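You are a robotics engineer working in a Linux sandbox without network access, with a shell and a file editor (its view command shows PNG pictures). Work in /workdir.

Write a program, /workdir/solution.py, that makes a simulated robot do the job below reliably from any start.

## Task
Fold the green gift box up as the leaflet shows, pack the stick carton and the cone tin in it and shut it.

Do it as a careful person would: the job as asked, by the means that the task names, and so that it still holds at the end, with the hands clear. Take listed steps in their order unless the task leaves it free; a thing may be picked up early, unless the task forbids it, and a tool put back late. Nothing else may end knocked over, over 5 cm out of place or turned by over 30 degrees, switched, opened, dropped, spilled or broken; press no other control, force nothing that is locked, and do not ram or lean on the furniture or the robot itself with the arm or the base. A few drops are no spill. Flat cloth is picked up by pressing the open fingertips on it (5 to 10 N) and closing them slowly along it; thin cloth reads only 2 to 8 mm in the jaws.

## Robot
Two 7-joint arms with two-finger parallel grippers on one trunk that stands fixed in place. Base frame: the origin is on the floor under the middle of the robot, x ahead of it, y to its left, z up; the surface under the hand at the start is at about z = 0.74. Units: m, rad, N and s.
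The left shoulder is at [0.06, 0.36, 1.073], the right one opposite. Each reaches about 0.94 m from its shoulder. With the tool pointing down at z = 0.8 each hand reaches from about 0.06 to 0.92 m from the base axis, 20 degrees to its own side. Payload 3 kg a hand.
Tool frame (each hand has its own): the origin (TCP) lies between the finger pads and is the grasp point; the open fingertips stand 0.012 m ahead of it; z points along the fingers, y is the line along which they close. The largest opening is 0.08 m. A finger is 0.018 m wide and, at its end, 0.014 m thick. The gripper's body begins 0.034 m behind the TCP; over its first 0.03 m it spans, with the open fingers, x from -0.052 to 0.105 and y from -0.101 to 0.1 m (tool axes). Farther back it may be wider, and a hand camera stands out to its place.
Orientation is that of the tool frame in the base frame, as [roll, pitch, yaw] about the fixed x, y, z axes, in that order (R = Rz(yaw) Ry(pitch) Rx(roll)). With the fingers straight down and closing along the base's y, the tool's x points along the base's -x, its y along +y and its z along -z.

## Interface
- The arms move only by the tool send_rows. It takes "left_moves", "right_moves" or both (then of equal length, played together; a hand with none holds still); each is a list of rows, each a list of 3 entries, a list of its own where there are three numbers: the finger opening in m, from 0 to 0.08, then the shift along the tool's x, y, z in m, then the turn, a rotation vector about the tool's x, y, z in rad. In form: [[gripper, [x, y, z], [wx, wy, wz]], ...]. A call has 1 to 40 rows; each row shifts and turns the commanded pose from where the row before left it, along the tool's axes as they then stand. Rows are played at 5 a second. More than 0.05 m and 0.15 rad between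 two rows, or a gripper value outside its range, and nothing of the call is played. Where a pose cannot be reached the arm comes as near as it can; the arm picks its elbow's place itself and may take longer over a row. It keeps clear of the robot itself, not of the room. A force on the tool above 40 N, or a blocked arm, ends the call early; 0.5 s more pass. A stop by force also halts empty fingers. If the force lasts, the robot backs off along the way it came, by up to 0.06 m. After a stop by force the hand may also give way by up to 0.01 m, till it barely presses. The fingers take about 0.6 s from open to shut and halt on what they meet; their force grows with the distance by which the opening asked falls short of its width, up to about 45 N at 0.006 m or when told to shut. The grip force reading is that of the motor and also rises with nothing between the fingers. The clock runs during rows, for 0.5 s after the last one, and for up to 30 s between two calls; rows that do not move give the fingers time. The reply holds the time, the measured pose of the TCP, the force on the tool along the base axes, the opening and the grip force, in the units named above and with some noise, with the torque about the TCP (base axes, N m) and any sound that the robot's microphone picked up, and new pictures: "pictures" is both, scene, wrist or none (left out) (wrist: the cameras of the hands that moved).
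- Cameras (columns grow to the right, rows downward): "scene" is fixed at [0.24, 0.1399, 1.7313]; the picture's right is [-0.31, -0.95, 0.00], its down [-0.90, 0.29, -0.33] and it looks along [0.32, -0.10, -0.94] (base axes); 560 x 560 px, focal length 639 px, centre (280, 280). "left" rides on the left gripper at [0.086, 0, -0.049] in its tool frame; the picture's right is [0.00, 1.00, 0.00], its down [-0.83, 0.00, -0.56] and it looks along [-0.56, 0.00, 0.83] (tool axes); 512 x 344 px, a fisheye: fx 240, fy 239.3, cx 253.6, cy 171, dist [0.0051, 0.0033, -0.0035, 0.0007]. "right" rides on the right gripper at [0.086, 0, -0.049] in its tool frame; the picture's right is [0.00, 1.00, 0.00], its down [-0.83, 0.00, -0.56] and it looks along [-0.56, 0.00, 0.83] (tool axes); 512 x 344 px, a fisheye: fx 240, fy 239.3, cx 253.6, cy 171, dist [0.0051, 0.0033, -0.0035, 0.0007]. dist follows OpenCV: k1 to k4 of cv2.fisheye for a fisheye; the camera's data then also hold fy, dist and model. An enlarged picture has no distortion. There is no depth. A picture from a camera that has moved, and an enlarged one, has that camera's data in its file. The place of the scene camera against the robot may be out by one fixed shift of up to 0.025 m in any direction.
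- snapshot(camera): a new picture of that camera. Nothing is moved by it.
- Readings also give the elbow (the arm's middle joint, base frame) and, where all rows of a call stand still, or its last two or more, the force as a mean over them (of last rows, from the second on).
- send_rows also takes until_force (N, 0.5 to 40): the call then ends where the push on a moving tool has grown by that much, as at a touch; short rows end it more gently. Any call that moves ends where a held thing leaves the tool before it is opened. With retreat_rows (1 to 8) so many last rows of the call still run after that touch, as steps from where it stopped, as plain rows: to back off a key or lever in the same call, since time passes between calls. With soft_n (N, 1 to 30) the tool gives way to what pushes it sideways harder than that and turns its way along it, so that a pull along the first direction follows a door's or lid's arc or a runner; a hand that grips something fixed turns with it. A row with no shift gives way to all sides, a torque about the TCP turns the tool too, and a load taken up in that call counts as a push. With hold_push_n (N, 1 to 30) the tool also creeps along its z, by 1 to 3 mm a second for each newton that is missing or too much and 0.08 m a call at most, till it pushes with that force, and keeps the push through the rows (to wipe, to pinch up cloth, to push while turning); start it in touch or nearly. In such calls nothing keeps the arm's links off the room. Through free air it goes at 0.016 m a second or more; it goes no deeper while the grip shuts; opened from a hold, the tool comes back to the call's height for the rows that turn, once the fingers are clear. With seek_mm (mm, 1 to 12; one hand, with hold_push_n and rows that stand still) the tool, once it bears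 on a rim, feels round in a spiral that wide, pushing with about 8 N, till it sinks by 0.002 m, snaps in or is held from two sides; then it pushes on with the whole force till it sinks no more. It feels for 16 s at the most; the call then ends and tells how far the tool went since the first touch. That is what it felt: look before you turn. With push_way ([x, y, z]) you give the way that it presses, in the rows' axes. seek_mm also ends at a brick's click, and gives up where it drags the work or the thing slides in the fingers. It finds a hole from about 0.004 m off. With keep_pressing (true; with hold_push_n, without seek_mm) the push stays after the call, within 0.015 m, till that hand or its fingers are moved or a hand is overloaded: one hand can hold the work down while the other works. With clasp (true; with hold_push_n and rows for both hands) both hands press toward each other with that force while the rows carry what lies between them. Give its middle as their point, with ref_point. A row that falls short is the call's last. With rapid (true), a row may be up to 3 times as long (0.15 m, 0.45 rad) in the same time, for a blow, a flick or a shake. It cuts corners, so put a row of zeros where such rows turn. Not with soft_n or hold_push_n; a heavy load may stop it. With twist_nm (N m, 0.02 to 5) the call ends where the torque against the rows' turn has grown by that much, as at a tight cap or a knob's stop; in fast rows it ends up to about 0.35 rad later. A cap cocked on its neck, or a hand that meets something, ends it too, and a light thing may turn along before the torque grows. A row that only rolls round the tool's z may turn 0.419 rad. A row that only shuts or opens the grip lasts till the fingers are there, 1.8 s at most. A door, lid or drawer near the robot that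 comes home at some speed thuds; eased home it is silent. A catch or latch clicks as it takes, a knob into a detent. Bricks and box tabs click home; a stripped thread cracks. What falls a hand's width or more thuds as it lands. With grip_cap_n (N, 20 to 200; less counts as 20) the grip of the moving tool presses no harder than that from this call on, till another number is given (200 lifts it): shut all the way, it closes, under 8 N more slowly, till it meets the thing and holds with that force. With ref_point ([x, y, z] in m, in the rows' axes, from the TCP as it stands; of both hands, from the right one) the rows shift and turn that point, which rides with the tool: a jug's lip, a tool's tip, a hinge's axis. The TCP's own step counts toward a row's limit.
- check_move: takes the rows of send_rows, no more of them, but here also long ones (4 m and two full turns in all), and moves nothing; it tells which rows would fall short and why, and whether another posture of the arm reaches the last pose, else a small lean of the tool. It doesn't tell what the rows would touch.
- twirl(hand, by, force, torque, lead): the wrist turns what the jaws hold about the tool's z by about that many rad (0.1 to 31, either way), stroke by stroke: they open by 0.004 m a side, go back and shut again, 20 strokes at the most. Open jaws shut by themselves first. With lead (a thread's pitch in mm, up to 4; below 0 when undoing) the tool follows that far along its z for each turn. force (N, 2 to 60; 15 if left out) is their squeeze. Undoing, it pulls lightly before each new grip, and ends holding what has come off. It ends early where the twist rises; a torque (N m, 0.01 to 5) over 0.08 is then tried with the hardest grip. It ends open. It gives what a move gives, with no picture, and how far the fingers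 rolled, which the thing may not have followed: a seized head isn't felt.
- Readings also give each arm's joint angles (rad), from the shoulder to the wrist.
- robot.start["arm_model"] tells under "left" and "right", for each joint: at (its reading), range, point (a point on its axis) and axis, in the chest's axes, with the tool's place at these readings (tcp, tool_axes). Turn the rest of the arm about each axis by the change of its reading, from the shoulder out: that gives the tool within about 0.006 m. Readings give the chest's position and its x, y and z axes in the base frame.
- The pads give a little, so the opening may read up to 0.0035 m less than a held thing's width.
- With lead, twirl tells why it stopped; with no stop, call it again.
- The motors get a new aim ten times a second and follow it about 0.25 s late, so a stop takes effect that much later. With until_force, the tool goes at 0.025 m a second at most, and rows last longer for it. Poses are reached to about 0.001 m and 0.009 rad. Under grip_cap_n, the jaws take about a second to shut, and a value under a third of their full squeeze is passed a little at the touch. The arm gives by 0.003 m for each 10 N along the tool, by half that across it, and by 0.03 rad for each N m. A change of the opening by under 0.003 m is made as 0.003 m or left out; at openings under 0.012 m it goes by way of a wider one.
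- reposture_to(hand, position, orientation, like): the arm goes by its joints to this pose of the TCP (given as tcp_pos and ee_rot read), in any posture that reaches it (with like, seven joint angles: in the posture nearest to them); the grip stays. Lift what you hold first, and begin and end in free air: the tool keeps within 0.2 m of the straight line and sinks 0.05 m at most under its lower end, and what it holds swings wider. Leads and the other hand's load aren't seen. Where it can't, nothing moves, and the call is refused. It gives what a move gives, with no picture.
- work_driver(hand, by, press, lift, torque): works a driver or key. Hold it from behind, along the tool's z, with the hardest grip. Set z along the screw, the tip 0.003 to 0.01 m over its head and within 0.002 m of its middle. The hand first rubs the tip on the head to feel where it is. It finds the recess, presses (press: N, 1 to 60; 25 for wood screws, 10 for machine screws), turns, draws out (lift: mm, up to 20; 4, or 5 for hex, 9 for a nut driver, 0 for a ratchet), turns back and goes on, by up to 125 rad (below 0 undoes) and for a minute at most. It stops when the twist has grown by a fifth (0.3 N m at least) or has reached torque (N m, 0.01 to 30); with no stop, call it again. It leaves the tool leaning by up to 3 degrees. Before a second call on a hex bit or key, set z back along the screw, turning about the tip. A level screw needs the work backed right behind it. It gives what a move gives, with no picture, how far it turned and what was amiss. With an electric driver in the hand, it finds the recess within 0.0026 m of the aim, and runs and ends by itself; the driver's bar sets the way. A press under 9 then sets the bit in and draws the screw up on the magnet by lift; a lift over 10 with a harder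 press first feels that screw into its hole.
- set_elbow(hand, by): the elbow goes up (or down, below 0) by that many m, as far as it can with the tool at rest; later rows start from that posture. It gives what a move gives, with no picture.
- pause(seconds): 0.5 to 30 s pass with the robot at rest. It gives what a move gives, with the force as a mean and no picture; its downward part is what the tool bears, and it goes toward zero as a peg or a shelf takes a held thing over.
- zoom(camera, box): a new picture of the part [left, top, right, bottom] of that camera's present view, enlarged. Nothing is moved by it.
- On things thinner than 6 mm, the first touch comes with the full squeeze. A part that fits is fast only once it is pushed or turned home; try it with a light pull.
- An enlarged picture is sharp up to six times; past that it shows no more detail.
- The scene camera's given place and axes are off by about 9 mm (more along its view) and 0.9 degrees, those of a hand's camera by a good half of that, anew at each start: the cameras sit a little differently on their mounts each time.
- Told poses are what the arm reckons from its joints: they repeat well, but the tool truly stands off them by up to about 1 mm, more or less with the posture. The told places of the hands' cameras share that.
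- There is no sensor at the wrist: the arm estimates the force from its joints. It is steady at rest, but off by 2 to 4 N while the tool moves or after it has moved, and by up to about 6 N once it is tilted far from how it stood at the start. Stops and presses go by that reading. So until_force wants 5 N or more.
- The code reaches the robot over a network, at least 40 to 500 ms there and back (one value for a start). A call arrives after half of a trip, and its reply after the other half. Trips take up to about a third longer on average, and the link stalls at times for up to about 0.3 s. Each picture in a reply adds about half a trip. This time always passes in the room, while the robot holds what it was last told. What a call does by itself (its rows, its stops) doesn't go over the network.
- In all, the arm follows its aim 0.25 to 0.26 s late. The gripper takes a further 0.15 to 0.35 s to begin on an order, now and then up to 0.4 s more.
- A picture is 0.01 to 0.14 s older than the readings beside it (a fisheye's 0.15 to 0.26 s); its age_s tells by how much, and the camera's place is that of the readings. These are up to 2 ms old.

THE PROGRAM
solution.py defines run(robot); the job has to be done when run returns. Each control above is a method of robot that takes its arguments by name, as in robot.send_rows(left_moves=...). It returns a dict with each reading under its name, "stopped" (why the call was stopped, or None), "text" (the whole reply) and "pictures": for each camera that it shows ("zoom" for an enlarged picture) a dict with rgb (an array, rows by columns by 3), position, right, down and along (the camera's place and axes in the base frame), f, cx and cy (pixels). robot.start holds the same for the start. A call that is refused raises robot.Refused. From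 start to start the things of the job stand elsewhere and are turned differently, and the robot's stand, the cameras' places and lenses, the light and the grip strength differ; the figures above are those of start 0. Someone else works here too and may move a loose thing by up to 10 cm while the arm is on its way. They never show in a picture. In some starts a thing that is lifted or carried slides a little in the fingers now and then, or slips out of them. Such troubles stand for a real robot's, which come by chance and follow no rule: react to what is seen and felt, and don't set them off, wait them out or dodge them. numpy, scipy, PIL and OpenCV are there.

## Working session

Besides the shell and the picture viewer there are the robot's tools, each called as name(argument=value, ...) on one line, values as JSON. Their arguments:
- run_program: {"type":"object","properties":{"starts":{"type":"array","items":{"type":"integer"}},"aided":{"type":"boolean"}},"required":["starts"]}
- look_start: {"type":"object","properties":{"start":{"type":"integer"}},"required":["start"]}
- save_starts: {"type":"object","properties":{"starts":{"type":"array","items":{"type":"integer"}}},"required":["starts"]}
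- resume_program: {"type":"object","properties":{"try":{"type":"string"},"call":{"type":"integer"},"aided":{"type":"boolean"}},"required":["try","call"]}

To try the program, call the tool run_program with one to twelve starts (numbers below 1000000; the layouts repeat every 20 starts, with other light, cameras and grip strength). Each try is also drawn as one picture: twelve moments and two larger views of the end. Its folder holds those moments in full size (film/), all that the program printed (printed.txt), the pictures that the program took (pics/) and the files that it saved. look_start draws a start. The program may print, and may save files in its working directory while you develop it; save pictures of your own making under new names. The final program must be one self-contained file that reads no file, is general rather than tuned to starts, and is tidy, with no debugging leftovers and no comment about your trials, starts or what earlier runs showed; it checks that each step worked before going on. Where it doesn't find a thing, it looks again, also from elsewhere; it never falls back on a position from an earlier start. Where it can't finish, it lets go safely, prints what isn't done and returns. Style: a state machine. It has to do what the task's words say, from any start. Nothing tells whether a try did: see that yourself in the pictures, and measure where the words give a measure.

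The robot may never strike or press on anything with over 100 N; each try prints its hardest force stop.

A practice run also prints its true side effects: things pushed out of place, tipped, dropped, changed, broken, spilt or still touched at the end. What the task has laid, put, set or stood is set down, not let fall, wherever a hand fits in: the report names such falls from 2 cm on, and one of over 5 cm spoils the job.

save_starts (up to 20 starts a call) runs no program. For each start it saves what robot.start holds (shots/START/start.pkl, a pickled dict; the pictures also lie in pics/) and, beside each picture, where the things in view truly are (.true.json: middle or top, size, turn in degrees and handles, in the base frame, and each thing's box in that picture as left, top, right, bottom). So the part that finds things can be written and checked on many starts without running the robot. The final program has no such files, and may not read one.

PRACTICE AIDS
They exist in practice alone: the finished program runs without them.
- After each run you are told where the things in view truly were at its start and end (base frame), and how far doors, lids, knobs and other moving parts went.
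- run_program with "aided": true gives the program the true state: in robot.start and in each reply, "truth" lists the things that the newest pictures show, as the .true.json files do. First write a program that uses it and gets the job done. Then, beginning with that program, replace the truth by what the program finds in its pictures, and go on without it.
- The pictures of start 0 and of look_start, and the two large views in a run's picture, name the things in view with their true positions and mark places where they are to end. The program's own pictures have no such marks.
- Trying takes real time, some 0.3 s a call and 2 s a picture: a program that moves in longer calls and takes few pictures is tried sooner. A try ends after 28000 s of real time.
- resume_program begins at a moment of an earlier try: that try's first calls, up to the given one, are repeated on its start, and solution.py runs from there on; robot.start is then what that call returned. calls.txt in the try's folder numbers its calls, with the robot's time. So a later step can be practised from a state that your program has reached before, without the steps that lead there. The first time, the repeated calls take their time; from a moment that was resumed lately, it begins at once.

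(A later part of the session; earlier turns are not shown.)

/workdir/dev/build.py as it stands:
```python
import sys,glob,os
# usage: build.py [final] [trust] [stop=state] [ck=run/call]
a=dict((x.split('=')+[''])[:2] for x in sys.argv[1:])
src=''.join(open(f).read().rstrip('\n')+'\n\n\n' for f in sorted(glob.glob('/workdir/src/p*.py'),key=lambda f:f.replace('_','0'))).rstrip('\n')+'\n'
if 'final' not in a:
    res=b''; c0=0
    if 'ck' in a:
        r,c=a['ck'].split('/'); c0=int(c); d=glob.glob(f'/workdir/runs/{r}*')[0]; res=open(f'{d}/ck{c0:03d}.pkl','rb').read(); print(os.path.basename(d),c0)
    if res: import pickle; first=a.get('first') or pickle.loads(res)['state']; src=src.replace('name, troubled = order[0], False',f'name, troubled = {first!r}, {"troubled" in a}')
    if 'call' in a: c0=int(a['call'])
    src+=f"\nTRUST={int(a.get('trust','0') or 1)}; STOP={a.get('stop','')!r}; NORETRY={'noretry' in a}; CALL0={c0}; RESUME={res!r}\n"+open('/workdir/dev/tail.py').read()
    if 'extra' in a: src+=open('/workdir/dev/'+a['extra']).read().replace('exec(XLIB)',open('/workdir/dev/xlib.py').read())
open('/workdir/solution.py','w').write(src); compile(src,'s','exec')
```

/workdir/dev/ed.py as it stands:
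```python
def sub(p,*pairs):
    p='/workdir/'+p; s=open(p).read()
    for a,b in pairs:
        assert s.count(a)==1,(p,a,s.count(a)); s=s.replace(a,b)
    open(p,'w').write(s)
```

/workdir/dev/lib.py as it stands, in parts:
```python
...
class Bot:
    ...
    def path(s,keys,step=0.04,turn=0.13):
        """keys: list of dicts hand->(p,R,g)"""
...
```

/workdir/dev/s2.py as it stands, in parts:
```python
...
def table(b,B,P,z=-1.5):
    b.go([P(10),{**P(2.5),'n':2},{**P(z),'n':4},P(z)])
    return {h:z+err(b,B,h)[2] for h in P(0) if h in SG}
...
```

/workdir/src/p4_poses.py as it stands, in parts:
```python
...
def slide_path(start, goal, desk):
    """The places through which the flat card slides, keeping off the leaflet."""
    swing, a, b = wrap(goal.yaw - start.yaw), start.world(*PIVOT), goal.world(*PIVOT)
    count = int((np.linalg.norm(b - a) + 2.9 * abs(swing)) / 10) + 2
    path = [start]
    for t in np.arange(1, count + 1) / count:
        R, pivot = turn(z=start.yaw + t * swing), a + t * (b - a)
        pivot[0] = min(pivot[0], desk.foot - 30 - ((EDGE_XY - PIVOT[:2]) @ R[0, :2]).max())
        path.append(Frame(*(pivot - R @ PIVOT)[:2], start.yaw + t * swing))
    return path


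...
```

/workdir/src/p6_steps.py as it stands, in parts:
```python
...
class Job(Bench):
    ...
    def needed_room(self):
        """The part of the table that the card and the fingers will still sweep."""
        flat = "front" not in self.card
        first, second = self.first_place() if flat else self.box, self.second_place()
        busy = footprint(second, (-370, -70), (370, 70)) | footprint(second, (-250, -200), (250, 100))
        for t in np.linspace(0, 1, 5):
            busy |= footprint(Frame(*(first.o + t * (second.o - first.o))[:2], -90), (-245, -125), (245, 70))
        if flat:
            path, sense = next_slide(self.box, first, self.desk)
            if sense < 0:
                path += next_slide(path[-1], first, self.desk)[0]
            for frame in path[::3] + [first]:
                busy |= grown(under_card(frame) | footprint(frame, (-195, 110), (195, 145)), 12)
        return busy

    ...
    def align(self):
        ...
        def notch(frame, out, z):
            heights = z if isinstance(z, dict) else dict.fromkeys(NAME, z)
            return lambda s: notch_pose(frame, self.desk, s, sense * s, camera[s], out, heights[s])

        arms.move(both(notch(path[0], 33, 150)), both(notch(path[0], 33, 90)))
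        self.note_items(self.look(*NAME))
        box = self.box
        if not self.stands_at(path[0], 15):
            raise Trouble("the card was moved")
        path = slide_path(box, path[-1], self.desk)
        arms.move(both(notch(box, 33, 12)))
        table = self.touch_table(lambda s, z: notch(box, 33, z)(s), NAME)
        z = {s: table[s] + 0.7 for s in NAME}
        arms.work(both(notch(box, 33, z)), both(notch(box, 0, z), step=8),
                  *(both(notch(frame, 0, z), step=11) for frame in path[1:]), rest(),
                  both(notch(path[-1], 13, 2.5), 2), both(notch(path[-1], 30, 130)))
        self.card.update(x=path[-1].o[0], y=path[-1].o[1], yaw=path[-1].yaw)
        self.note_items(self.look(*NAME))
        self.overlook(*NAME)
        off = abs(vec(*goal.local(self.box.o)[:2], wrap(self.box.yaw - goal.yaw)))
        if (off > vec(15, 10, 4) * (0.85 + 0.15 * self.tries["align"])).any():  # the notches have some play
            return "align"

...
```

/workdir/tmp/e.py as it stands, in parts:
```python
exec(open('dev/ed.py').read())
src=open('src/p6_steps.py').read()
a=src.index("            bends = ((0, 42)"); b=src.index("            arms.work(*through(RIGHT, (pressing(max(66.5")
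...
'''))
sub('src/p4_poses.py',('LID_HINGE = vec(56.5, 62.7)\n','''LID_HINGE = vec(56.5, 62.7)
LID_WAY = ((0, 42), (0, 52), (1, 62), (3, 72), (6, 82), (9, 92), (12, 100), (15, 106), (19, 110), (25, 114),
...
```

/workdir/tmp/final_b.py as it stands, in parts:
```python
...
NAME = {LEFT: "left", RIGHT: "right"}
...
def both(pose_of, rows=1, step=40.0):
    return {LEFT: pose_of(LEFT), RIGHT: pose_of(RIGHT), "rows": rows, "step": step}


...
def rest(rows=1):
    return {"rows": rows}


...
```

run_program(starts=[236,136,222,233,201,205,210,226], aided=true)

```text
start 236: the program ran to its end; ended at 137 s after 66 calls; force stops 1, the hardest at 40 N; side effects: none; picture: runs/133_start236/film.png
truly, at the start (base frame, m): green gift box middle [0.51, -0.069, 0.741], turned 120.0 degrees; stick carton middle [0.38, 0.267, 0.749], turned 148.0 degrees; green gift box inside top [0.506, -0.071, 0.743], turned 120.0 degrees; cone tin middle [0.474, -0.43, 0.749], turned 76.0 degrees; green gift box left inner wall middle [0.613, -0.247, 0.741], turned to 0.0 degrees (shut 90.0, open 0.0); green gift box left wall top middle [0.597, -0.218, 0.741], turned to 0.0 degrees (shut 90.0, open 0.0); green gift box left back ear middle [0.501, -0.224, 0.741], turned to 0.0 degrees (shut 90.0, open 0.0); green gift box left outer wall middle [0.58, -0.189, 0.741], turned to -0.0 degrees (shut 90.0, open 0.0); green gift box left lid wing middle [0.42, -0.259, 0.741], turned to 0.0 degrees (shut 90.0, open 0.0); green gift box left front ear middle [0.649, -0.138, 0.741], turned to -0.0 degrees (shut 90.0, open 0.0); green gift box right front ear middle [0.519, 0.086, 0.741], turned to -0.0 degrees (shut 90.0, open 0.0); green gift box back wall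 middle [0.434, -0.113, 0.741], turned to -0.0 degrees (shut 90.0, open 0.0); leaflet middle [0.812, -0.118, 0.873], turned -89.0 degrees; green gift box front wall middle [0.585, -0.025, 0.741], turned to 0.0 degrees (shut 90.0, open 0.0); green gift box lid middle [0.361, -0.156, 0.741], turned to -0.0 degrees (shut 90.0, open 0.0); green gift box right outer wall middle [0.44, 0.051, 0.741], turned to -0.0 degrees (shut 90.0, open 0.0)
truly, at the end (base frame, m): green gift box middle [0.385, -0.006, 0.742], turned -94.0 degrees; stick carton middle [0.379, 0.402, 0.749], turned 90.0 degrees; green gift box inside top [0.389, -0.006, 0.743], turned -94.0 degrees; cone tin middle [0.474, -0.43, 0.749], turned 76.0 degrees; green gift box right inner wall middle [0.373, -0.211, 0.742], turned to 0.0 degrees (shut 90.0, open 0.0); green gift box left inner wall middle [0.398, 0.2, 0.742], turned to -0.0 degrees (shut 90.0, open 0.0); green gift box right wall top middle [0.375, -0.178, 0.742], turned to 0.0 degrees (shut 90.0, open 0.0); green gift box left wall top middle [0.396, 0.167, 0.742], turned to -0.0 degrees (shut 90.0, open 0.0); green gift box right outer wall middle [0.377, -0.144, 0.742], turned to 0.1 degrees (shut 90.0, open 0.0); green gift box left outer wall middle [0.394, 0.133, 0.742], turned to 0.1 degrees (shut 90.0, open 0.0); green gift box right back ear middle [0.463, -0.141, 0.742], turned to 0.2 degrees (shut 90.0, open 0.0); green gift box left back ear middle [0.479, 0.119, 0.742], turned to 0.0 degrees (shut 90.0, open 0.0); green gift box right front ear middle [0.292, -0.13, 0.742], turned to 0.2 degrees (shut 90.0, open 0.0); green gift box left front ear middle [0.308, 0.129, 0.742], turned to 0.1 degrees (shut 90.0, open 0.0);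 green gift box right lid wing middle [0.551, -0.136, 0.742], turned to 0.3 degrees (shut 90.0, open 0.0); green gift box left lid wing middle [0.565, 0.103, 0.741], turned to -0.0 degrees (shut 90.0, open 0.0)
truly, parts that move: green gift box left inner wall turns from 90 (shut) to 0 (open) degrees: 0 at the start, 0 to 0 on the way, -0 at the end; green gift box left wall top turns from 90 (shut) to 0 (open) degrees: 0 at the start, 0 to 0 on the way, -0 at the end; green gift box left back ear turns from 90 (shut) to 0 (open) degrees: 0 at the start, 0 to 0.3 on the way, 0 at the end; green gift box left outer wall turns from 90 (shut) to 0 (open) degrees: -0 at the start, -0 to 0.1 on the way, 0.1 at the end; green gift box left lid wing turns from 90 (shut) to 0 (open) degrees: 0 at the start, 0 to 0.1 on the way, -0 at the end; green gift box left front ear turns from 90 (shut) to 0 (open) degrees: -0 at the start, -0 to 0.1 on the way, 0.1 at the end; green gift box right front ear turns from 90 (shut) to 0 (open) degrees: -0 at the start, -0 to 0.2 on the way, 0.2 at the end; green gift box back wall turns from 90 (shut) to 0 (open) degrees: -0 at the start, -0 to -0 on the way, -0 at the end

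start 136: the program ran to its end; ended at 137 s after 66 calls; force stops 1, the hardest at 40 N; side effects: none; picture: runs/133_start136/film.png
truly, at the start (base frame, m): green gift box middle [0.51, -0.069, 0.741], turned 120.0 degrees; stick carton middle [0.38, 0.267, 0.749], turned 148.0 degrees; green gift box inside top [0.506, -0.071, 0.743], turned 120.0 degrees; cone tin middle [0.474, -0.43, 0.749], turned 76.0 degrees; green gift box left inner wall middle [0.613, -0.247, 0.741], turned to 0.0 degrees (shut 90.0, open 0.0); green gift box left wall top middle [0.597, -0.219, 0.741], turned to 0.0 degrees (shut 90.0, open 0.0); green gift box left back ear middle [0.501, -0.225, 0.741], turned to 0.0 degrees (shut 90.0, open 0.0); green gift box left outer wall middle [0.58, -0.189, 0.741], turned to -0.0 degrees (shut 90.0, open 0.0); green gift box right front ear middle [0.519, 0.086, 0.741], turned to -0.0 degrees (shut 90.0, open 0.0); green gift box left lid wing middle [0.42, -0.259, 0.741], turned to 0.0 degrees (shut 90.0, open 0.0); green gift box left front ear middle [0.649, -0.139, 0.741], turned to -0.0 degrees (shut 90.0, open 0.0); green gift box front wall middle [0.585, -0.026, 0.741], turned to 0.0 degrees (shut 90.0, open 0.0); green gift box right outer wall middle [0.44, 0.051, 0.741], turned to -0.0 degrees (shut 90.0, open 0.0); green gift box right wall top middle [0.423, 0.08, 0.741], turned to 0.0 degrees (shut 90.0, open 0.0); green gift box right inner wall middle [0.406, 0.109, 0.741], turned to 0.0 degrees (shut 90.0, open 0.0); leaflet middle [0.812, -0.119, 0.873], turned -89.0 degrees
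truly, at the end (base frame, m): green gift box middle [0.386, -0.006, 0.742], turned -93.0 degrees; stick carton middle [0.379, 0.401, 0.749], turned 90.0 degrees; green gift box inside top [0.39, -0.006, 0.743], turned -93.0 degrees; cone tin middle [0.474, -0.43, 0.749], turned 76.0 degrees; green gift box left inner wall middle [0.397, 0.2, 0.742], turned to -0.1 degrees (shut 90.0, open 0.0); green gift box right inner wall middle [0.376, -0.212, 0.742], turned to 0.3 degrees (shut 90.0, open 0.0); green gift box left wall top middle [0.395, 0.166, 0.742], turned to 0.0 degrees (shut 90.0, open 0.0); green gift box right wall top middle [0.378, -0.179, 0.742], turned to 0.4 degrees (shut 90.0, open 0.0); green gift box left outer wall middle [0.394, 0.133, 0.742], turned to 0.1 degrees (shut 90.0, open 0.0); green gift box right outer wall middle [0.379, -0.145, 0.742], turned to 0.1 degrees (shut 90.0, open 0.0); green gift box left back ear middle [0.479, 0.119, 0.742], turned to 0.0 degrees (shut 90.0, open 0.0); green gift box right back ear middle [0.465, -0.14, 0.742], turned to 0.5 degrees (shut 90.0, open 0.0); green gift box left front ear middle [0.308, 0.128, 0.742], turned to 0.0 degrees (shut 90.0, open 0.0); green gift box right front ear middle [0.294, -0.132, 0.742], turned to 0.4 degrees (shut 90.0, open 0.0); green gift box right lid wing middle [0.553, -0.134, 0.742], turned to 0.0 degrees (shut 90.0, open 0.0); green gift box left lid wing middle [0.565, 0.104, 0.742], turned to 0.0 degrees (shut 90.0, open 0.0)
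truly, parts that move: green gift box left inner wall turns from 90 (shut) to 0 (open) degrees: 0 at the start, -0.1 to 0 on the way, -0.1 at the end; green gift box left wall top turns from 90 (shut) to 0 (open) degrees: 0 at the start, 0 to 0 on the way, 0 at the end; green gift box left back ear turns from 90 (shut) to 0 (open) degrees: 0 at the start, 0 to 0.1 on the way, 0 at the end; green gift box left outer wall turns from 90 (shut) to 0 (open) degrees: -0 at the start, -0 to 0.1 on the way, 0.1 at the end; green gift box right front ear turns from 90 (shut) to 0 (open) degrees: -0 at the start, -0 to 0.4 on the way, 0.4 at the end; green gift box left lid wing turns from 90 (shut) to 0 (open) degrees: 0 at the start, 0 to 0.3 on the way, 0 at the end; green gift box left front ear turns from 90 (shut) to 0 (open) degrees: -0 at the start, -0 to 0.2 on the way, 0 at the end; green gift box front wall turns from 90 (shut) to 0 (open) degrees: 0 at the start, 0 to 0 on the way, 0 at the end

start 222: the program ran to its end; ended at 92 s after 45 calls; force stops 0; side effects: none; picture: runs/133_start222/film.png
truly, at the start (base frame, m): green gift box middle [0.5, 0.034, 0.741], turned 140.0 degrees; stick carton middle [0.448, 0.419, 0.749], turned -41.0 degrees; green gift box inside top [0.497, 0.031, 0.743], turned 140.0 degrees; cone tin middle [0.503, -0.359, 0.749], turned 111.0 degrees; green gift box right front ear middle [0.455, 0.183, 0.741], turned to -0.0 degrees (shut 90.0, open 0.0); green gift box front wall middle [0.556, 0.1, 0.741], turned to 0.0 degrees (shut 90.0, open 0.0); green gift box right outer wall middle [0.393, 0.123, 0.741], turned to -0.0 degrees (shut 90.0, open 0.0); green gift box left inner wall middle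 [0.658, -0.099, 0.741], turned to 0.0 degrees (shut 90.0, open 0.0); green gift box right wall top middle [0.367, 0.145, 0.741], turned to 0.0 degrees (shut 90.0, open 0.0); green gift box left back ear middle [0.545, -0.115, 0.741], turned to 0.0 degrees (shut 90.0, open 0.0); green gift box right inner wall middle [0.342, 0.166, 0.741], turned to 0.0 degrees (shut 90.0, open 0.0); green gift box left lid wing middle [0.48, -0.176, 0.741], turned to 0.0 degrees (shut 90.0, open 0.0); green gift box left wall top middle [0.632, -0.077, 0.741], turned to 0.0 degrees (shut 90.0, open 0.0); green gift box left outer wall middle [0.606, -0.056, 0.741], turned to -0.0 degrees (shut 90.0, open 0.0); green gift box right back ear middle [0.345, 0.051, 0.741], turned to 0.0 degrees (shut 90.0, open 0.0); green gift box left front ear middle [0.655, 0.016, 0.741], turned to -0.0 degrees (shut 90.0, open 0.0)
truly, at the end (base frame, m): green gift box middle [0.385, -0.005, 0.742], turned -93.0 degrees; stick carton middle [0.447, 0.466, 0.749], turned 0.0 degrees; green gift box inside top [0.389, -0.006, 0.743], turned -93.0 degrees; cone tin middle [0.503, -0.359, 0.749], turned 111.0 degrees; green gift box right inner wall middle [0.373, -0.211, 0.742], turned to 0.0 degrees (shut 90.0, open 0.0); green gift box left inner wall middle [0.397, 0.2, 0.742], turned to -0.0 degrees (shut 90.0, open 0.0); green gift box right wall top middle [0.375, -0.178, 0.742], turned to 0.0 degrees (shut 90.0, open 0.0); green gift box left wall top middle [0.395, 0.167, 0.742], turned to -0.0 degrees (shut 90.0, open 0.0); green gift box right outer wall middle [0.377, -0.144, 0.742], turned to 0.0 degrees (shut 90.0, open 0.0); green gift box left outer wall middle [0.393, 0.133, 0.742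], turned to 0.0 degrees (shut 90.0, open 0.0); green gift box right back ear middle [0.463, -0.14, 0.742], turned to 0.2 degrees (shut 90.0, open 0.0); green gift box left back ear middle [0.478, 0.119, 0.742], turned to -0.0 degrees (shut 90.0, open 0.0); green gift box right front ear middle [0.292, -0.13, 0.742], turned to 0.2 degrees (shut 90.0, open 0.0); green gift box left front ear middle [0.307, 0.129, 0.742], turned to 0.0 degrees (shut 90.0, open 0.0); green gift box right lid wing middle [0.551, -0.135, 0.742], turned to 0.0 degrees (shut 90.0, open 0.0); green gift box left lid wing middle [0.565, 0.104, 0.742], turned to 0.0 degrees (shut 90.0, open 0.0)
truly, parts that move: green gift box right front ear turns from 90 (shut) to 0 (open) degrees: -0 at the start, -0 to 0.2 on the way, 0.2 at the end; green gift box front wall turns from 90 (shut) to 0 (open) degrees: 0 at the start, 0 to 0 on the way, 0 at the end; green gift box right outer wall turns from 90 (shut) to 0 (open) degrees: -0 at the start, -0 to 0.2 on the way, 0 at the end; green gift box left inner wall turns from 90 (shut) to 0 (open) degrees: 0 at the start, 0 to 0 on the way, -0 at the end; green gift box right wall top turns from 90 (shut) to 0 (open) degrees: 0 at the start, 0 to 0 on the way, 0 at the end; green gift box left back ear turns from 90 (shut) to 0 (open) degrees: 0 at the start, 0 to 0.3 on the way, -0 at the end; green gift box right inner wall turns from 90 (shut) to 0 (open) degrees: 0 at the start, 0 to 0 on the way, 0 at the end; green gift box left lid wing turns from 90 (shut) to 0 (open) degrees: 0 at the start, 0 to 0.3 on the way, 0 at the end

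start 233: the program ran to its end; ended at 99 s after 46 calls; force stops 3, the hardest at 40 N; side effects: none; picture: runs/133_start233/film.png
truly, at the start (base frame, m): green gift box middle [0.492, -0.102, 0.741], turned 146.0 degrees; stick carton middle [0.449, 0.282, 0.749], turned -154.0 degrees; green gift box inside top [0.49, -0.106, 0.743], turned 146.0 degrees; cone tin middle [0.638, -0.348, 0.749], turned -173.0 degrees; green gift box left lid wing middle [0.493, -0.313, 0.741], turned to 0.0 degrees (shut 90.0, open 0.0); green gift box left back ear middle [0.551, -0.246, 0.741], turned to 0.0 degrees (shut 90.0, open 0.0); green gift box lid middle [0.395, -0.245, 0.741], turned to -0.0 degrees (shut 90.0, open 0.0); green gift box tuck flap middle [0.348, -0.312, 0.741], turned to -0.0 degrees (shut 90.0, open 0.0); green gift box back wall middle [0.443, -0.174, 0.741], turned to -0.0 degrees (shut 90.0, open 0.0); green gift box left outer wall middle [0.607, -0.181, 0.741], turned to -0.0 degrees (shut 90.0, open 0.0); green gift box left wall top middle [0.635, -0.2, 0.741], turned to 0.0 degrees (shut 90.0, open 0.0); green gift box right front ear middle [0.433, 0.042, 0.741], turned to -0.0 degrees (shut 90.0, open 0.0); green gift box front wall middle [0.541, -0.031, 0.741], turned to 0.0 degrees (shut 90.0, open 0.0); green gift box left inner wall middle [0.662, -0.219, 0.741], turned to 0.0 degrees (shut 90.0, open 0.0); green gift box right lid wing middle [0.296, -0.177, 0.741], turned to -0.0 degrees (shut 90.0, open 0.0); green gift box right back ear middle [0.336, -0.099, 0.741], turned to -0.0 degrees (shut 90.0, open 0.0)
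truly, at the end (base frame, m): green gift box middle [0.419, -0.026, 0.742], turned -93.0 degrees; stick carton middle [0.448, 0.467, 0.749], turned 180.0 degrees; green gift box inside top [0.423, -0.027, 0.743], turned -93.0 degrees; cone tin middle [0.638, -0.348, 0.749], turned -173.0 degrees; green gift box left inner wall middle [0.432, 0.179, 0.742], turned to 0.0 degrees (shut 90.0, open 0.0); green gift box right inner wall middle [0.407, -0.232, 0.742], turned to -0.0 degrees (shut 90.0, open 0.0); green gift box left wall top middle [0.43, 0.146, 0.742], turned to 0.0 degrees (shut 90.0, open 0.0); green gift box right wall top middle [0.409, -0.199, 0.742], turned to 0.0 degrees (shut 90.0, open 0.0); green gift box left outer wall middle [0.428, 0.112, 0.742], turned to 0.0 degrees (shut 90.0, open 0.0); green gift box right outer wall middle [0.411, -0.165, 0.742], turned to 0.0 degrees (shut 90.0, open 0.0); green gift box left front ear middle [0.342, 0.108, 0.742], turned to 0.1 degrees (shut 90.0, open 0.0); green gift box right front ear middle [0.326, -0.151, 0.742], turned to 0.2 degrees (shut 90.0, open 0.0); green gift box left back ear middle [0.513, 0.098, 0.742], turned to 0.3 degrees (shut 90.0, open 0.0); green gift box right back ear middle [0.497, -0.161, 0.742], turned to 0.2 degrees (shut 90.0, open 0.0); green gift box left lid wing middle [0.599, 0.083, 0.742], turned to 0.1 degrees (shut 90.0, open 0.0); green gift box right lid wing middle [0.585, -0.156, 0.742], turned to -0.0 degrees (shut 90.0, open 0.0)
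truly, parts that move: green gift box left lid wing turns from 90 (shut) to 0 (open) degrees: 0 at the start, 0 to 0.1 on the way, 0.1 at the end; green gift box left back ear turns from 90 (shut) to 0 (open) degrees: 0 at the start, 0 to 0.3 on the way, 0.3 at the end; green gift box lid turns from 90 (shut) to 0 (open) degrees: -0 at the start, -0 to -0 on the way, 0 at the end; green gift box tuck flap turns from 90 (shut) to 0 (open) degrees: -0 at the start, -0 to -0 on the way, -0 at the end; green gift box back wall turns from 90 (shut) to 0 (open) degrees: -0 at the start, -0 to -0 on the way, -0 at the end; green gift box left outer wall turns from 90 (shut) to 0 (open) degrees: -0 at the start, -0 to 0.1 on the way, 0 at the end; green gift box left wall top turns from 90 (shut) to 0 (open) degrees: 0 at the start, 0 to 0 on the way, 0 at the end; green gift box right front ear turns from 90 (shut) to 0 (open) degrees: -0 at the start, -0 to 0.2 on the way, 0.2 at the end

start 201: the program ran to its end; ended at 113 s after 53 calls; force stops 0; side effects: none; picture: runs/133_start201/film.png
truly, at the start (base frame, m): green gift box middle [0.554, -0.129, 0.741], turned 35.0 degrees; stick carton middle [0.483, 0.324, 0.749], turned 51.0 degrees; green gift box inside top [0.552, -0.126, 0.743], turned 35.0 degrees; cone tin middle [0.446, -0.395, 0.749], turned 155.0 degrees; green gift box left front ear middle [0.496, -0.273, 0.741], turned to -0.0 degrees (shut 90.0, open 0.0); green gift box right lid wing middle [0.554, 0.081, 0.741], turned to 0.0 degrees (shut 90.0, open 0.0); green gift box front wall middle [0.604, -0.2, 0.741], turned to 0.0 degrees (shut 90.0, open 0.0); green gift box left outer wall middle [0.44, -0.208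, 0.741], turned to -0.0 degrees (shut 90.0, open 0.0); green gift box right back ear middle [0.612, 0.015, 0.741], turned to 0.0 degrees (shut 90.0, open 0.0); green gift box left wall top middle [0.412, -0.228, 0.741], turned to 0.0 degrees (shut 90.0, open 0.0); green gift box tuck flap middle [0.409, 0.08, 0.741], turned to -0.0 degrees (shut 90.0, open 0.0); green gift box left inner wall middle [0.385, -0.247, 0.741], turned to 0.0 degrees (shut 90.0, open 0.0); green gift box lid middle [0.456, 0.013, 0.741], turned to -0.0 degrees (shut 90.0, open 0.0); green gift box back wall middle [0.504, -0.057, 0.741], turned to -0.0 degrees (shut 90.0, open 0.0); green gift box right wall top middle [0.696, -0.031, 0.741], turned to 0.0 degrees (shut 90.0, open 0.0); green gift box right front ear middle [0.71, -0.125, 0.741], turned to -0.0 degrees (shut 90.0, open 0.0)
truly, at the end (base frame, m): green gift box middle [0.426, -0.06, 0.742], turned -88.0 degrees; stick carton middle [0.585, 0.399, 0.749], turned -90.0 degrees; green gift box inside top [0.43, -0.06, 0.743], turned -88.0 degrees; cone tin middle [0.446, -0.395, 0.749], turned 155.0 degrees; green gift box left inner wall middle [0.419, 0.146, 0.742], turned to 0.0 degrees (shut 90.0, open 0.0); green gift box right inner wall middle [0.433, -0.266, 0.742], turned to -0.0 degrees (shut 90.0, open 0.0); green gift box left wall top middle [0.421, 0.113, 0.742], turned to 0.0 degrees (shut 90.0, open 0.0); green gift box right wall top middle [0.432, -0.233, 0.742], turned to 0.0 degrees (shut 90.0, open 0.0); green gift box left outer wall middle [0.422, 0.079, 0.742], turned to 0.1 degrees (shut 90.0, open 0.0); green gift box right outer wall middle [0.43, -0.199, 0.742], turned to 0.1 degrees (shut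 90.0, open 0.0); green gift box left front ear middle [0.336, 0.067, 0.742], turned to 0.3 degrees (shut 90.0, open 0.0); green gift box right front ear middle [0.345, -0.193, 0.742], turned to 0.1 degrees (shut 90.0, open 0.0); green gift box left back ear middle [0.508, 0.072, 0.742], turned to 0.5 degrees (shut 90.0, open 0.0); green gift box right back ear middle [0.516, -0.187, 0.742], turned to 0.0 degrees (shut 90.0, open 0.0); green gift box left lid wing middle [0.595, 0.065, 0.742], turned to 0.1 degrees (shut 90.0, open 0.0); green gift box right lid wing middle [0.603, -0.174, 0.742], turned to 0.0 degrees (shut 90.0, open 0.0)
truly, parts that move: green gift box left front ear turns from 90 (shut) to 0 (open) degrees: -0 at the start, -0 to 0.3 on the way, 0.3 at the end; green gift box right lid wing turns from 90 (shut) to 0 (open) degrees: 0 at the start, 0 to 0.2 on the way, 0 at the end; green gift box front wall turns from 90 (shut) to 0 (open) degrees: 0 at the start, 0 to 0 on the way, -0 at the end; green gift box left outer wall turns from 90 (shut) to 0 (open) degrees: -0 at the start, -0 to 0.5 on the way, 0.1 at the end; green gift box right back ear turns from 90 (shut) to 0 (open) degrees: 0 at the start, 0 to 0.1 on the way, 0 at the end; green gift box left wall top turns from 90 (shut) to 0 (open) degrees: 0 at the start, 0 to 0 on the way, 0 at the end; green gift box tuck flap turns from 90 (shut) to 0 (open) degrees: -0 at the start, -0 to -0 on the way, -0 at the end; green gift box left inner wall turns from 90 (shut) to 0 (open) degrees: 0 at the start, 0 to 0 on the way, 0 at the end

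start 205: the program ran to its end; ended at 83 s after 42 calls; force stops 0; side effects: none; picture: runs/133_start205/film.png
truly, at the start (base frame, m): green gift box middle [0.585, 0.051, 0.741], turned -142.0 degrees; stick carton middle [0.651, 0.311, 0.749], turned 130.0 degrees; green gift box inside top [0.588, 0.047, 0.743], turned -142.0 degrees; cone tin middle [0.581, -0.338, 0.749], turned -66.0 degrees; green gift box left front ear middle [0.636, 0.198, 0.741], turned to -0.0 degrees (shut 90.0, open 0.0); green gift box right lid wing middle [0.596, -0.16, 0.741], turned to 0.0 degrees (shut 90.0, open 0.0); green gift box right back ear middle [0.534, -0.096, 0.741], turned to 0.0 degrees (shut 90.0, open 0.0); green gift box left inner wall middle [0.749, 0.176, 0.741], turned to 0.0 degrees (shut 90.0, open 0.0); green gift box left wall top middle [0.722, 0.156, 0.741], turned to 0.0 degrees (shut 90.0, open 0.0); green gift box left outer wall middle [0.696, 0.135, 0.741], turned to -0.0 degrees (shut 90.0, open 0.0); green gift box right inner wall middle [0.422, -0.075, 0.741], turned to 0.0 degrees (shut 90.0, open 0.0); green gift box right wall top middle [0.448, -0.055, 0.741], turned to 0.0 degrees (shut 90.0, open 0.0); green gift box right outer wall middle [0.475, -0.034, 0.741], turned to -0.0 degrees (shut 90.0, open 0.0); green gift box front wall middle [0.532, 0.119, 0.741], turned to 0.0 degrees (shut 90.0, open 0.0); green gift box lid middle [0.69, -0.086, 0.741], turned to -0.0 degrees (shut 90.0, open 0.0); green gift box tuck flap middle [0.74, -0.151, 0.741], turned to -0.0 degrees (shut 90.0, open 0.0)
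truly, at the end (base frame, m): green gift box middle [0.472, -0.043, 0.742], turned -93.0 degrees; stick carton middle [0.649, 0.35, 0.749], turned 90.0 degrees; green gift box inside top [0.476, -0.044, 0.743], turned -93.0 degrees; cone tin middle [0.581, -0.338, 0.749], turned -66.0 degrees; green gift box right inner wall middle [0.46, -0.249, 0.742], turned to -0.0 degrees (shut 90.0, open 0.0); green gift box left inner wall middle [0.483, 0.162, 0.742], turned to -0.0 degrees (shut 90.0, open 0.0); green gift box left wall top middle [0.482, 0.129, 0.742], turned to 0.0 degrees (shut 90.0, open 0.0); green gift box right wall top middle [0.462, -0.216, 0.742], turned to 0.0 degrees (shut 90.0, open 0.0); green gift box left outer wall middle [0.48, 0.095, 0.742], turned to 0.0 degrees (shut 90.0, open 0.0); green gift box right outer wall middle [0.464, -0.182, 0.742], turned to 0.0 degrees (shut 90.0, open 0.0); green gift box left front ear middle [0.394, 0.091, 0.742], turned to 0.0 degrees (shut 90.0, open 0.0); green gift box right front ear middle [0.379, -0.168, 0.742], turned to 0.2 degrees (shut 90.0, open 0.0); green gift box left back ear middle [0.565, 0.081, 0.742], turned to -0.0 degrees (shut 90.0, open 0.0); green gift box right back ear middle [0.55, -0.178, 0.742], turned to 0.1 degrees (shut 90.0, open 0.0); green gift box left lid wing middle [0.651, 0.066, 0.742], turned to 0.0 degrees (shut 90.0, open 0.0); green gift box right lid wing middle [0.638, -0.172, 0.742], turned to 0.0 degrees (shut 90.0, open 0.0)
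truly, parts that move: green gift box left front ear turns from 90 (shut) to 0 (open) degrees: -0 at the start, -0 to -0 on the way, 0 at the end; green gift box right lid wing turns from 90 (shut) to 0 (open) degrees: 0 at the start, 0 to 0 on the way, 0 at the end; green gift box right back ear turns from 90 (shut) to 0 (open) degrees: 0 at the start, 0 to 0.1 on the way, 0.1 at the end; green gift box left inner wall turns from 90 (shut) to 0 (open) degrees: 0 at the start, 0 to 0 on the way, -0 at the end; green gift box left wall top turns from 90 (shut) to 0 (open) degrees: 0 at the start, 0 to 0 on the way, 0 at the end; green gift box left outer wall turns from 90 (shut) to 0 (open) degrees: -0 at the start, -0 to -0 on the way, 0 at the end; green gift box right inner wall turns from 90 (shut) to 0 (open) degrees: 0 at the start, 0 to 0 on the way, -0 at the end; green gift box right wall top turns from 90 (shut) to 0 (open) degrees: 0 at the start, 0 to 0 on the way, 0 at the end

start 210: the program ran to its end; ended at 64 s after 34 calls; force stops 1, the hardest at 40 N; side effects: none; picture: runs/133_start210/film.png
truly, at the start (base frame, m): green gift box middle [0.526, -0.097, 0.741], turned -135.0 degrees; stick carton middle [0.601, 0.264, 0.749], turned -117.0 degrees; green gift box inside top [0.529, -0.1, 0.743], turned -135.0 degrees; cone tin middle [0.615, -0.505, 0.749], turned -34.0 degrees; green gift box right lid wing middle [0.565, -0.304, 0.742], turned to 0.0 degrees (shut 90.0, open 0.0); green gift box right back ear middle [0.495, -0.249, 0.742], turned to -0.0 degrees (shut 90.0, open 0.0); green gift box front wall middle [0.465, -0.036, 0.741], turned to 0.0 degrees (shut 90.0, open 0.0); green gift box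 left front ear middle [0.557, 0.056, 0.741], turned to -0.0 degrees (shut 90.0, open 0.0); green gift box lid middle [0.649, -0.218, 0.742], turned to -0.0 degrees (shut 90.0, open 0.0); green gift box tuck flap middle [0.707, -0.276, 0.741], turned to 0.0 degrees (shut 90.0, open 0.0); green gift box right front ear middle [0.374, -0.129, 0.741], turned to -0.0 degrees (shut 90.0, open 0.0); green gift box back wall middle [0.588, -0.158, 0.742], turned to 0.0 degrees (shut 90.0, open 0.0); green gift box right wall top middle [0.404, -0.219, 0.741], turned to -0.0 degrees (shut 90.0, open 0.0); green gift box right outer wall middle [0.428, -0.195, 0.741], turned to -0.0 degrees (shut 90.0, open 0.0); green gift box right inner wall middle [0.381, -0.243, 0.741], turned to -0.0 degrees (shut 90.0, open 0.0); green gift box left outer wall middle [0.624, 0.002, 0.741], turned to -0.0 degrees (shut 90.0, open 0.0)
truly, at the end (base frame, m): green gift box middle [0.387, -0.025, 0.742], turned -90.0 degrees; stick carton middle [0.679, 0.35, 0.749], turned -90.0 degrees; green gift box inside top [0.391, -0.025, 0.743], turned -90.0 degrees; cone tin middle [0.615, -0.505, 0.749], turned -34.0 degrees; green gift box right inner wall middle [0.386, -0.232, 0.742], turned to 0.0 degrees (shut 90.0, open 0.0); green gift box left inner wall middle [0.387, 0.181, 0.742], turned to 0.0 degrees (shut 90.0, open 0.0); green gift box right wall top middle [0.386, -0.198, 0.742], turned to 0.0 degrees (shut 90.0, open 0.0); green gift box left wall top middle [0.387, 0.147, 0.742], turned to 0.0 degrees (shut 90.0, open 0.0); green gift box right outer wall middle [0.386, -0.164, 0.742], turned to 0.0 degrees (shut 90.0, open 0.0); green gift box left outer wall middle [0.387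, 0.114, 0.742], turned to 0.0 degrees (shut 90.0, open 0.0); green gift box right back ear middle [0.472, -0.156, 0.742], turned to -0.0 degrees (shut 90.0, open 0.0); green gift box left back ear middle [0.473, 0.104, 0.742], turned to 0.0 degrees (shut 90.0, open 0.0); green gift box right front ear middle [0.3, -0.155, 0.742], turned to 0.1 degrees (shut 90.0, open 0.0); green gift box left front ear middle [0.301, 0.105, 0.742], turned to 0.1 degrees (shut 90.0, open 0.0); green gift box right lid wing middle [0.559, -0.145, 0.742], turned to -0.0 degrees (shut 90.0, open 0.0); green gift box left lid wing middle [0.56, 0.093, 0.742], turned to 0.0 degrees (shut 90.0, open 0.0)
truly, parts that move: green gift box right lid wing turns from 90 (shut) to 0 (open) degrees: 0 at the start, 0 to 0 on the way, -0 at the end; green gift box right back ear turns from 90 (shut) to 0 (open) degrees: -0 at the start, -0 to -0 on the way, -0 at the end; green gift box front wall turns from 90 (shut) to 0 (open) degrees: 0 at the start, 0 to 0 on the way, 0 at the end; green gift box left front ear turns from 90 (shut) to 0 (open) degrees: -0 at the start, -0 to 0.1 on the way, 0.1 at the end; green gift box lid turns from 90 (shut) to 0 (open) degrees: -0 at the start, -0 to -0 on the way, 0 at the end; green gift box tuck flap turns from 90 (shut) to 0 (open) degrees: 0 at the start, 0 to 0 on the way, 0 at the end; green gift box right front ear turns from 90 (shut) to 0 (open) degrees: -0 at the start, -0 to 0.1 on the way, 0.1 at the end; green gift box back wall turns from 90 (shut) to 0 (open) degrees: 0 at the start, 0 to 0 on the way, -0 at the end

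start 226: the program ran to its end; ended at 84 s after 44 calls; force stops 0; side effects: none; picture: runs/133_start226/film.png
truly, at the start (base frame, m): green gift box middle [0.43, 0.113, 0.741], turned -69.0 degrees; stick carton middle [0.503, 0.465, 0.749], turned 117.0 degrees; green gift box inside top [0.434, 0.114, 0.743], turned -69.0 degrees; cone tin middle [0.462, -0.271, 0.749], turned -82.0 degrees; green gift box right inner wall middle [0.506, -0.079, 0.741], turned to 0.0 degrees (shut 90.0, open 0.0); green gift box right wall top middle [0.494, -0.048, 0.741], turned to 0.0 degrees (shut 90.0, open 0.0); green gift box right outer wall middle [0.481, -0.016, 0.741], turned to -0.0 degrees (shut 90.0, open 0.0); green gift box right back ear middle [0.558, 0.023, 0.741], turned to 0.0 degrees (shut 90.0, open 0.0); green gift box right front ear middle [0.398, -0.039, 0.741], turned to -0.0 degrees (shut 90.0, open 0.0); green gift box right lid wing middle [0.635, 0.065, 0.741], turned to 0.0 degrees (shut 90.0, open 0.0); green gift box back wall middle [0.512, 0.145, 0.741], turned to -0.0 degrees (shut 90.0, open 0.0); green gift box front wall middle [0.35, 0.081, 0.741], turned to 0.0 degrees (shut 90.0, open 0.0); green gift box left lid wing middle [0.548, 0.287, 0.741], turned to 0.0 degrees (shut 90.0, open 0.0); green gift box left back ear middle [0.463, 0.265, 0.741], turned to 0.0 degrees (shut 90.0, open 0.0); green gift box left inner wall middle [0.355, 0.305, 0.741], turned to 0.0 degrees (shut 90.0, open 0.0); green gift box left wall top middle [0.367, 0.274, 0.741], turned to 0.0 degrees (shut 90.0, open 0.0)
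truly, at the end (base frame, m): green gift box middle [0.393, -0.012, 0.742], turned -90.0 degrees; stick carton middle [0.503, 0.466, 0.749], turned -180.0 degrees; green gift box inside top [0.397, -0.012, 0.743], turned -90.0 degrees; cone tin middle [0.461, -0.352, 0.749], turned -82.0 degrees; green gift box left inner wall middle [0.391, 0.194, 0.742], turned to -0.0 degrees (shut 90.0, open 0.0); green gift box right inner wall middle [0.394, -0.218, 0.742], turned to 0.0 degrees (shut 90.0, open 0.0); green gift box left wall top middle [0.392, 0.161, 0.742], turned to -0.0 degrees (shut 90.0, open 0.0); green gift box right wall top middle [0.394, -0.185, 0.742], turned to 0.0 degrees (shut 90.0, open 0.0); green gift box left outer wall middle [0.392, 0.127, 0.742], turned to 0.0 degrees (shut 90.0, open 0.0); green gift box right outer wall middle [0.394, -0.151, 0.742], turned to 0.0 degrees (shut 90.0, open 0.0); green gift box left back ear middle [0.478, 0.118, 0.742], turned to 0.0 degrees (shut 90.0, open 0.0); green gift box right back ear middle [0.479, -0.142, 0.742], turned to 0.0 degrees (shut 90.0, open 0.0); green gift box left front ear middle [0.306, 0.117, 0.742], turned to 0.0 degrees (shut 90.0, open 0.0); green gift box right front ear middle [0.308, -0.143, 0.742], turned to 0.1 degrees (shut 90.0, open 0.0); green gift box left lid wing middle [0.565, 0.108, 0.742], turned to 0.0 degrees (shut 90.0, open 0.0); green gift box right lid wing middle [0.567, -0.131, 0.742], turned to 0.0 degrees (shut 90.0, open 0.0)
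truly, parts that move: green gift box right inner wall turns from 90 (shut) to 0 (open) degrees: 0 at the start, 0 to 0 on the way, 0 at the end; green gift box right wall top turns from 90 (shut) to 0 (open) degrees: 0 at the start, 0 to 0 on the way, 0 at the end; green gift box right outer wall turns from 90 (shut) to 0 (open) degrees: -0 at the start, -0 to -0 on the way, 0 at the end; green gift box right back ear turns from 90 (shut) to 0 (open) degrees: 0 at the start, 0 to 0 on the way, 0 at the end; green gift box right front ear turns from 90 (shut) to 0 (open) degrees: -0 at the start, -0 to 0.1 on the way, 0.1 at the end; green gift box right lid wing turns from 90 (shut) to 0 (open) degrees: 0 at the start, 0 to 0 on the way, 0 at the end; green gift box back wall turns from 90 (shut) to 0 (open) degrees: -0 at the start, -0 to -0 on the way, -0 at the end; green gift box front wall turns from 90 (shut) to 0 (open) degrees: 0 at the start, 0 to 0 on the way, 0 at the end
```

```bash
cd /workdir && for s in 236 136 233 210; do echo "== $s"; grep -v "^  look\|^END\|survey" runs/133_start$s/log.txt | sed 's/the force on the tool passed.*measured one/FORCE/' | cut -c1-200; done; echo; grep -A6 "^#3[2-9] " runs/133_start236/moves.txt | head -8 | cut -c1-200
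```

```text
== 236
== align #12 20s
  desk [ 246.  -687.   722.5 -123. ] card [510.  -68.9 120.2] {'stick carton': (array([381., 267.]), -33), 'cone tin': (array([ 474., -430.]), 45)} [-0.8 -1.   3.  -0.2  0.1  0.3 -1.  -0.3 -0.1] [-3.3
== align #35 75s
  NOTE #51 110s send_rows stopped in row 40 (right hand): FORCE l[ 0.5  0.5  0.   2.3 -0.   0.3  0.5] r[-0.2  0.6  0.5  2.3 -0.8  0.4 -2.2]
== align #56 119s
== 136
== align #12 20s
  desk [ 246.  -684.   721.8 -120. ] card [509.5 -68.  120.7] {'stick carton': (array([377., 267.]), -32), 'cone tin': (array([ 476., -429.]), 45)} [-2.3  1.6  0.  -0.2  0.  -0.3 -1.7  0.1 -0.2] [ 1.1
  NOTE #28 55s send_rows stopped in row 5 (left hand): FORCE l[ 1.   0.4 -0.   2.5  0.1  0.2 -1.7] r[ 0.3  0.4 -0.   2.6  0.1  0.1 -0.4]
== align #35 75s
== align #46 102s
== align #56 119s
== 233
== align #12 18s
  desk [ 345.  -684.   843.   -82.5] card [ 491.8 -101.9  145.8] {'stick carton': (array([446., 282.]), 27), 'cone tin': (array([ 639., -346.]), 17)} [ 3.4  7.8  2.   0.5  0.3 -0.6 -1.  -1.2  0. ] [-3
  NOTE #28 53s send_rows stopped in row 11 (right hand): FORCE l[ 1.   0.6  0.1  2.2 -0.2  0.4 -0.9] r[ 0.2  0.5 -0.   2.3  0.   0.3 -0.9]
  NOTE #29 56s send_rows stopped in row 17 (right hand): FORCE l[ 0.9  0.6  0.1  2.2 -0.1  0.3 -0.8] r[ 0.3  0.6  0.   2.2 -0.   0.4 -0.9]
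== align #33 69s
  NOTE #39 79s send_rows stopped in row 4 (right hand): FORCE l[ 0.7  1.  -0.2  1.3  0.3  0.8 -1. ] r[ 0.5  0.4  0.1  2.6 -0.4  0.2 -0.7]
== 210
== align #12 17s
  desk [ 294.  -738.   780.1 -151.5] card [ 525.4  -97.  -134.7] {'stick carton': (array([599., 263.]), 63), 'cone tin': (array([ 613., -506.]), -90)} [-1.5  3.3  4.8 -0.2  0.2 -0.6 -0.  -0.9 -0.2] [-
  NOTE #27 46s send_rows stopped in row 7 (right hand): FORCE l[ 0.7  1.4 -0.2  0.6  0.   1.1 -0.1] r[ 0.3  0.4 -0.1  2.5  0.3  0.2  0.7]

#33 72s overlook:1054 l [477. 340. 222.] e[-1.3  0.5 -0.4] F[ 0. -2.  0.] w79.9 j[ 0.4 -0.2 -0.4  2.6  0.2  0.8 -1.4] r [ 389. -157.  222.] e[ 0.2 -0.1 -0.5] F[ 2. -0. -0.] w79.9 j[ 0.3 -0.4  0.2  2.8
#36 77s pick:1214 l [380. 344.  86.] e[-0.3  0.   0.1] F[-1. -0.  1.] w79.9 j[-0.  -0.   0.1  3.   0.   0.2 -1.5] r [ 389. -157.  222.] e[-0.2 -0.2  0.1] F[2. 2. 2.] w79.9 j[ 0.4 -0.4  0.2  2.8  0.4  
#38 79s pick:1227 l [381. 345.  37.] e[0.  0.6 0. ] F[ 0. -0.  1.] w79.9 j[-0.   0.2  0.   2.9 -0.1  0.  -1.4] r [ 389. -157.  222.] e[-0.4 -0.1  0.1] F[2. 1. 3.] w79.9 j[ 0.4 -0.4  0.2  2.8  0.4  0.6
#39 81s pick:1228 l [381. 345.  21.] e[ 0.2 -0.1  0.1] F[-0.  0.  0.] w79.9 j[ 0.   0.3 -0.   2.9 -0.1 -0.  -1.4] r [ 389. -157.  222.] e[-0.1 -0.1 -0.1] F[2. 2. 3.] w79.9 j[ 0.4 -0.4  0.2  2.8  0.4  
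#40 84s pick:1229 l [381. 345.  21.] e[0.1 0.1 0.3] F[ 0. -0.  1.] w35.0 j[ 0.   0.3 -0.   2.9 -0.1 -0.  -1.4] r [ 389. -157.  222.] e[-0.2 -0.1 -0.1] F[2. 2. 3.] w79.9 j[ 0.4 -0.4  0.2  2.8  0.4  0.6
#41 87s set_down:1246 l [378. 402.  21.] e[-0.4  0.3  0.4] F[ 0. -0.  1.] w35.0 j[-0.1  0.3 -0.   2.9 -0.1 -0.  -1.7] r [ 389. -157.  222.] e[-0.2 -0.1 -0.1] F[ 0. -1.  3.] w79.9 j[ 0.4 -0.4  0.2  2.8
#42 89s put:1239 l [378. 402.  21.] e[-0.3  0.3  0.3] F[0. 0. 2.] w79.9 j[-0.1  0.3 -0.   2.9 -0.1 -0.  -1.7] r [ 389. -157.  222.] e[-0.2 -0.1 -0.1] F[ 0. -1.  3.] w79.9 j[ 0.4 -0.4  0.2  2.8  0.4  0
#43 90s put:1240 l [378. 402. 141.] e[-1.  0.  0.] F[ 1. -0. -0.] w79.9 j[-0.2 -0.3  0.1  3.   0.1  0.4 -1.8] r [ 389. -157.  222.] e[ 0.   0.  -0.1] F[-0. -1.  3.] w79.9 j[ 0.4 -0.4  0.2  2.8  0.4  0
```

```bash
cd /workdir && python3 - <<'EOF'
exec(open('dev/ed.py').read())
sub('src/p6_steps.py',('z = {s: table[s] + 0.7 for s in NAME}','z = {s: table[s] + 1.1 for s in NAME}'),
 ('both(notch(box, 0, z), step=8),','both(notch(box, 0, z), step=5),'),
 ('*(both(notch(frame, 0, z), step=11) for frame in path[1:]), rest(),','*(both(notch(frame, 0, z), step=8) for frame in path[1:]), rest(),'))
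sub('src/p4_poses.py',('2.9 * abs(swing)) / 10) + 2','2.9 * abs(swing)) / 7) + 2'))
sub('src/p6_steps.py',('for frame in path[::3] + [first]:','for frame in path[::4] + [first]:'))
EOF
grep -n '"align":' src/p6_steps.py; python3 dev/build.py stop=crease && echo built
```

```text
538:    "align": State(Job.align, tries=9),
built
```

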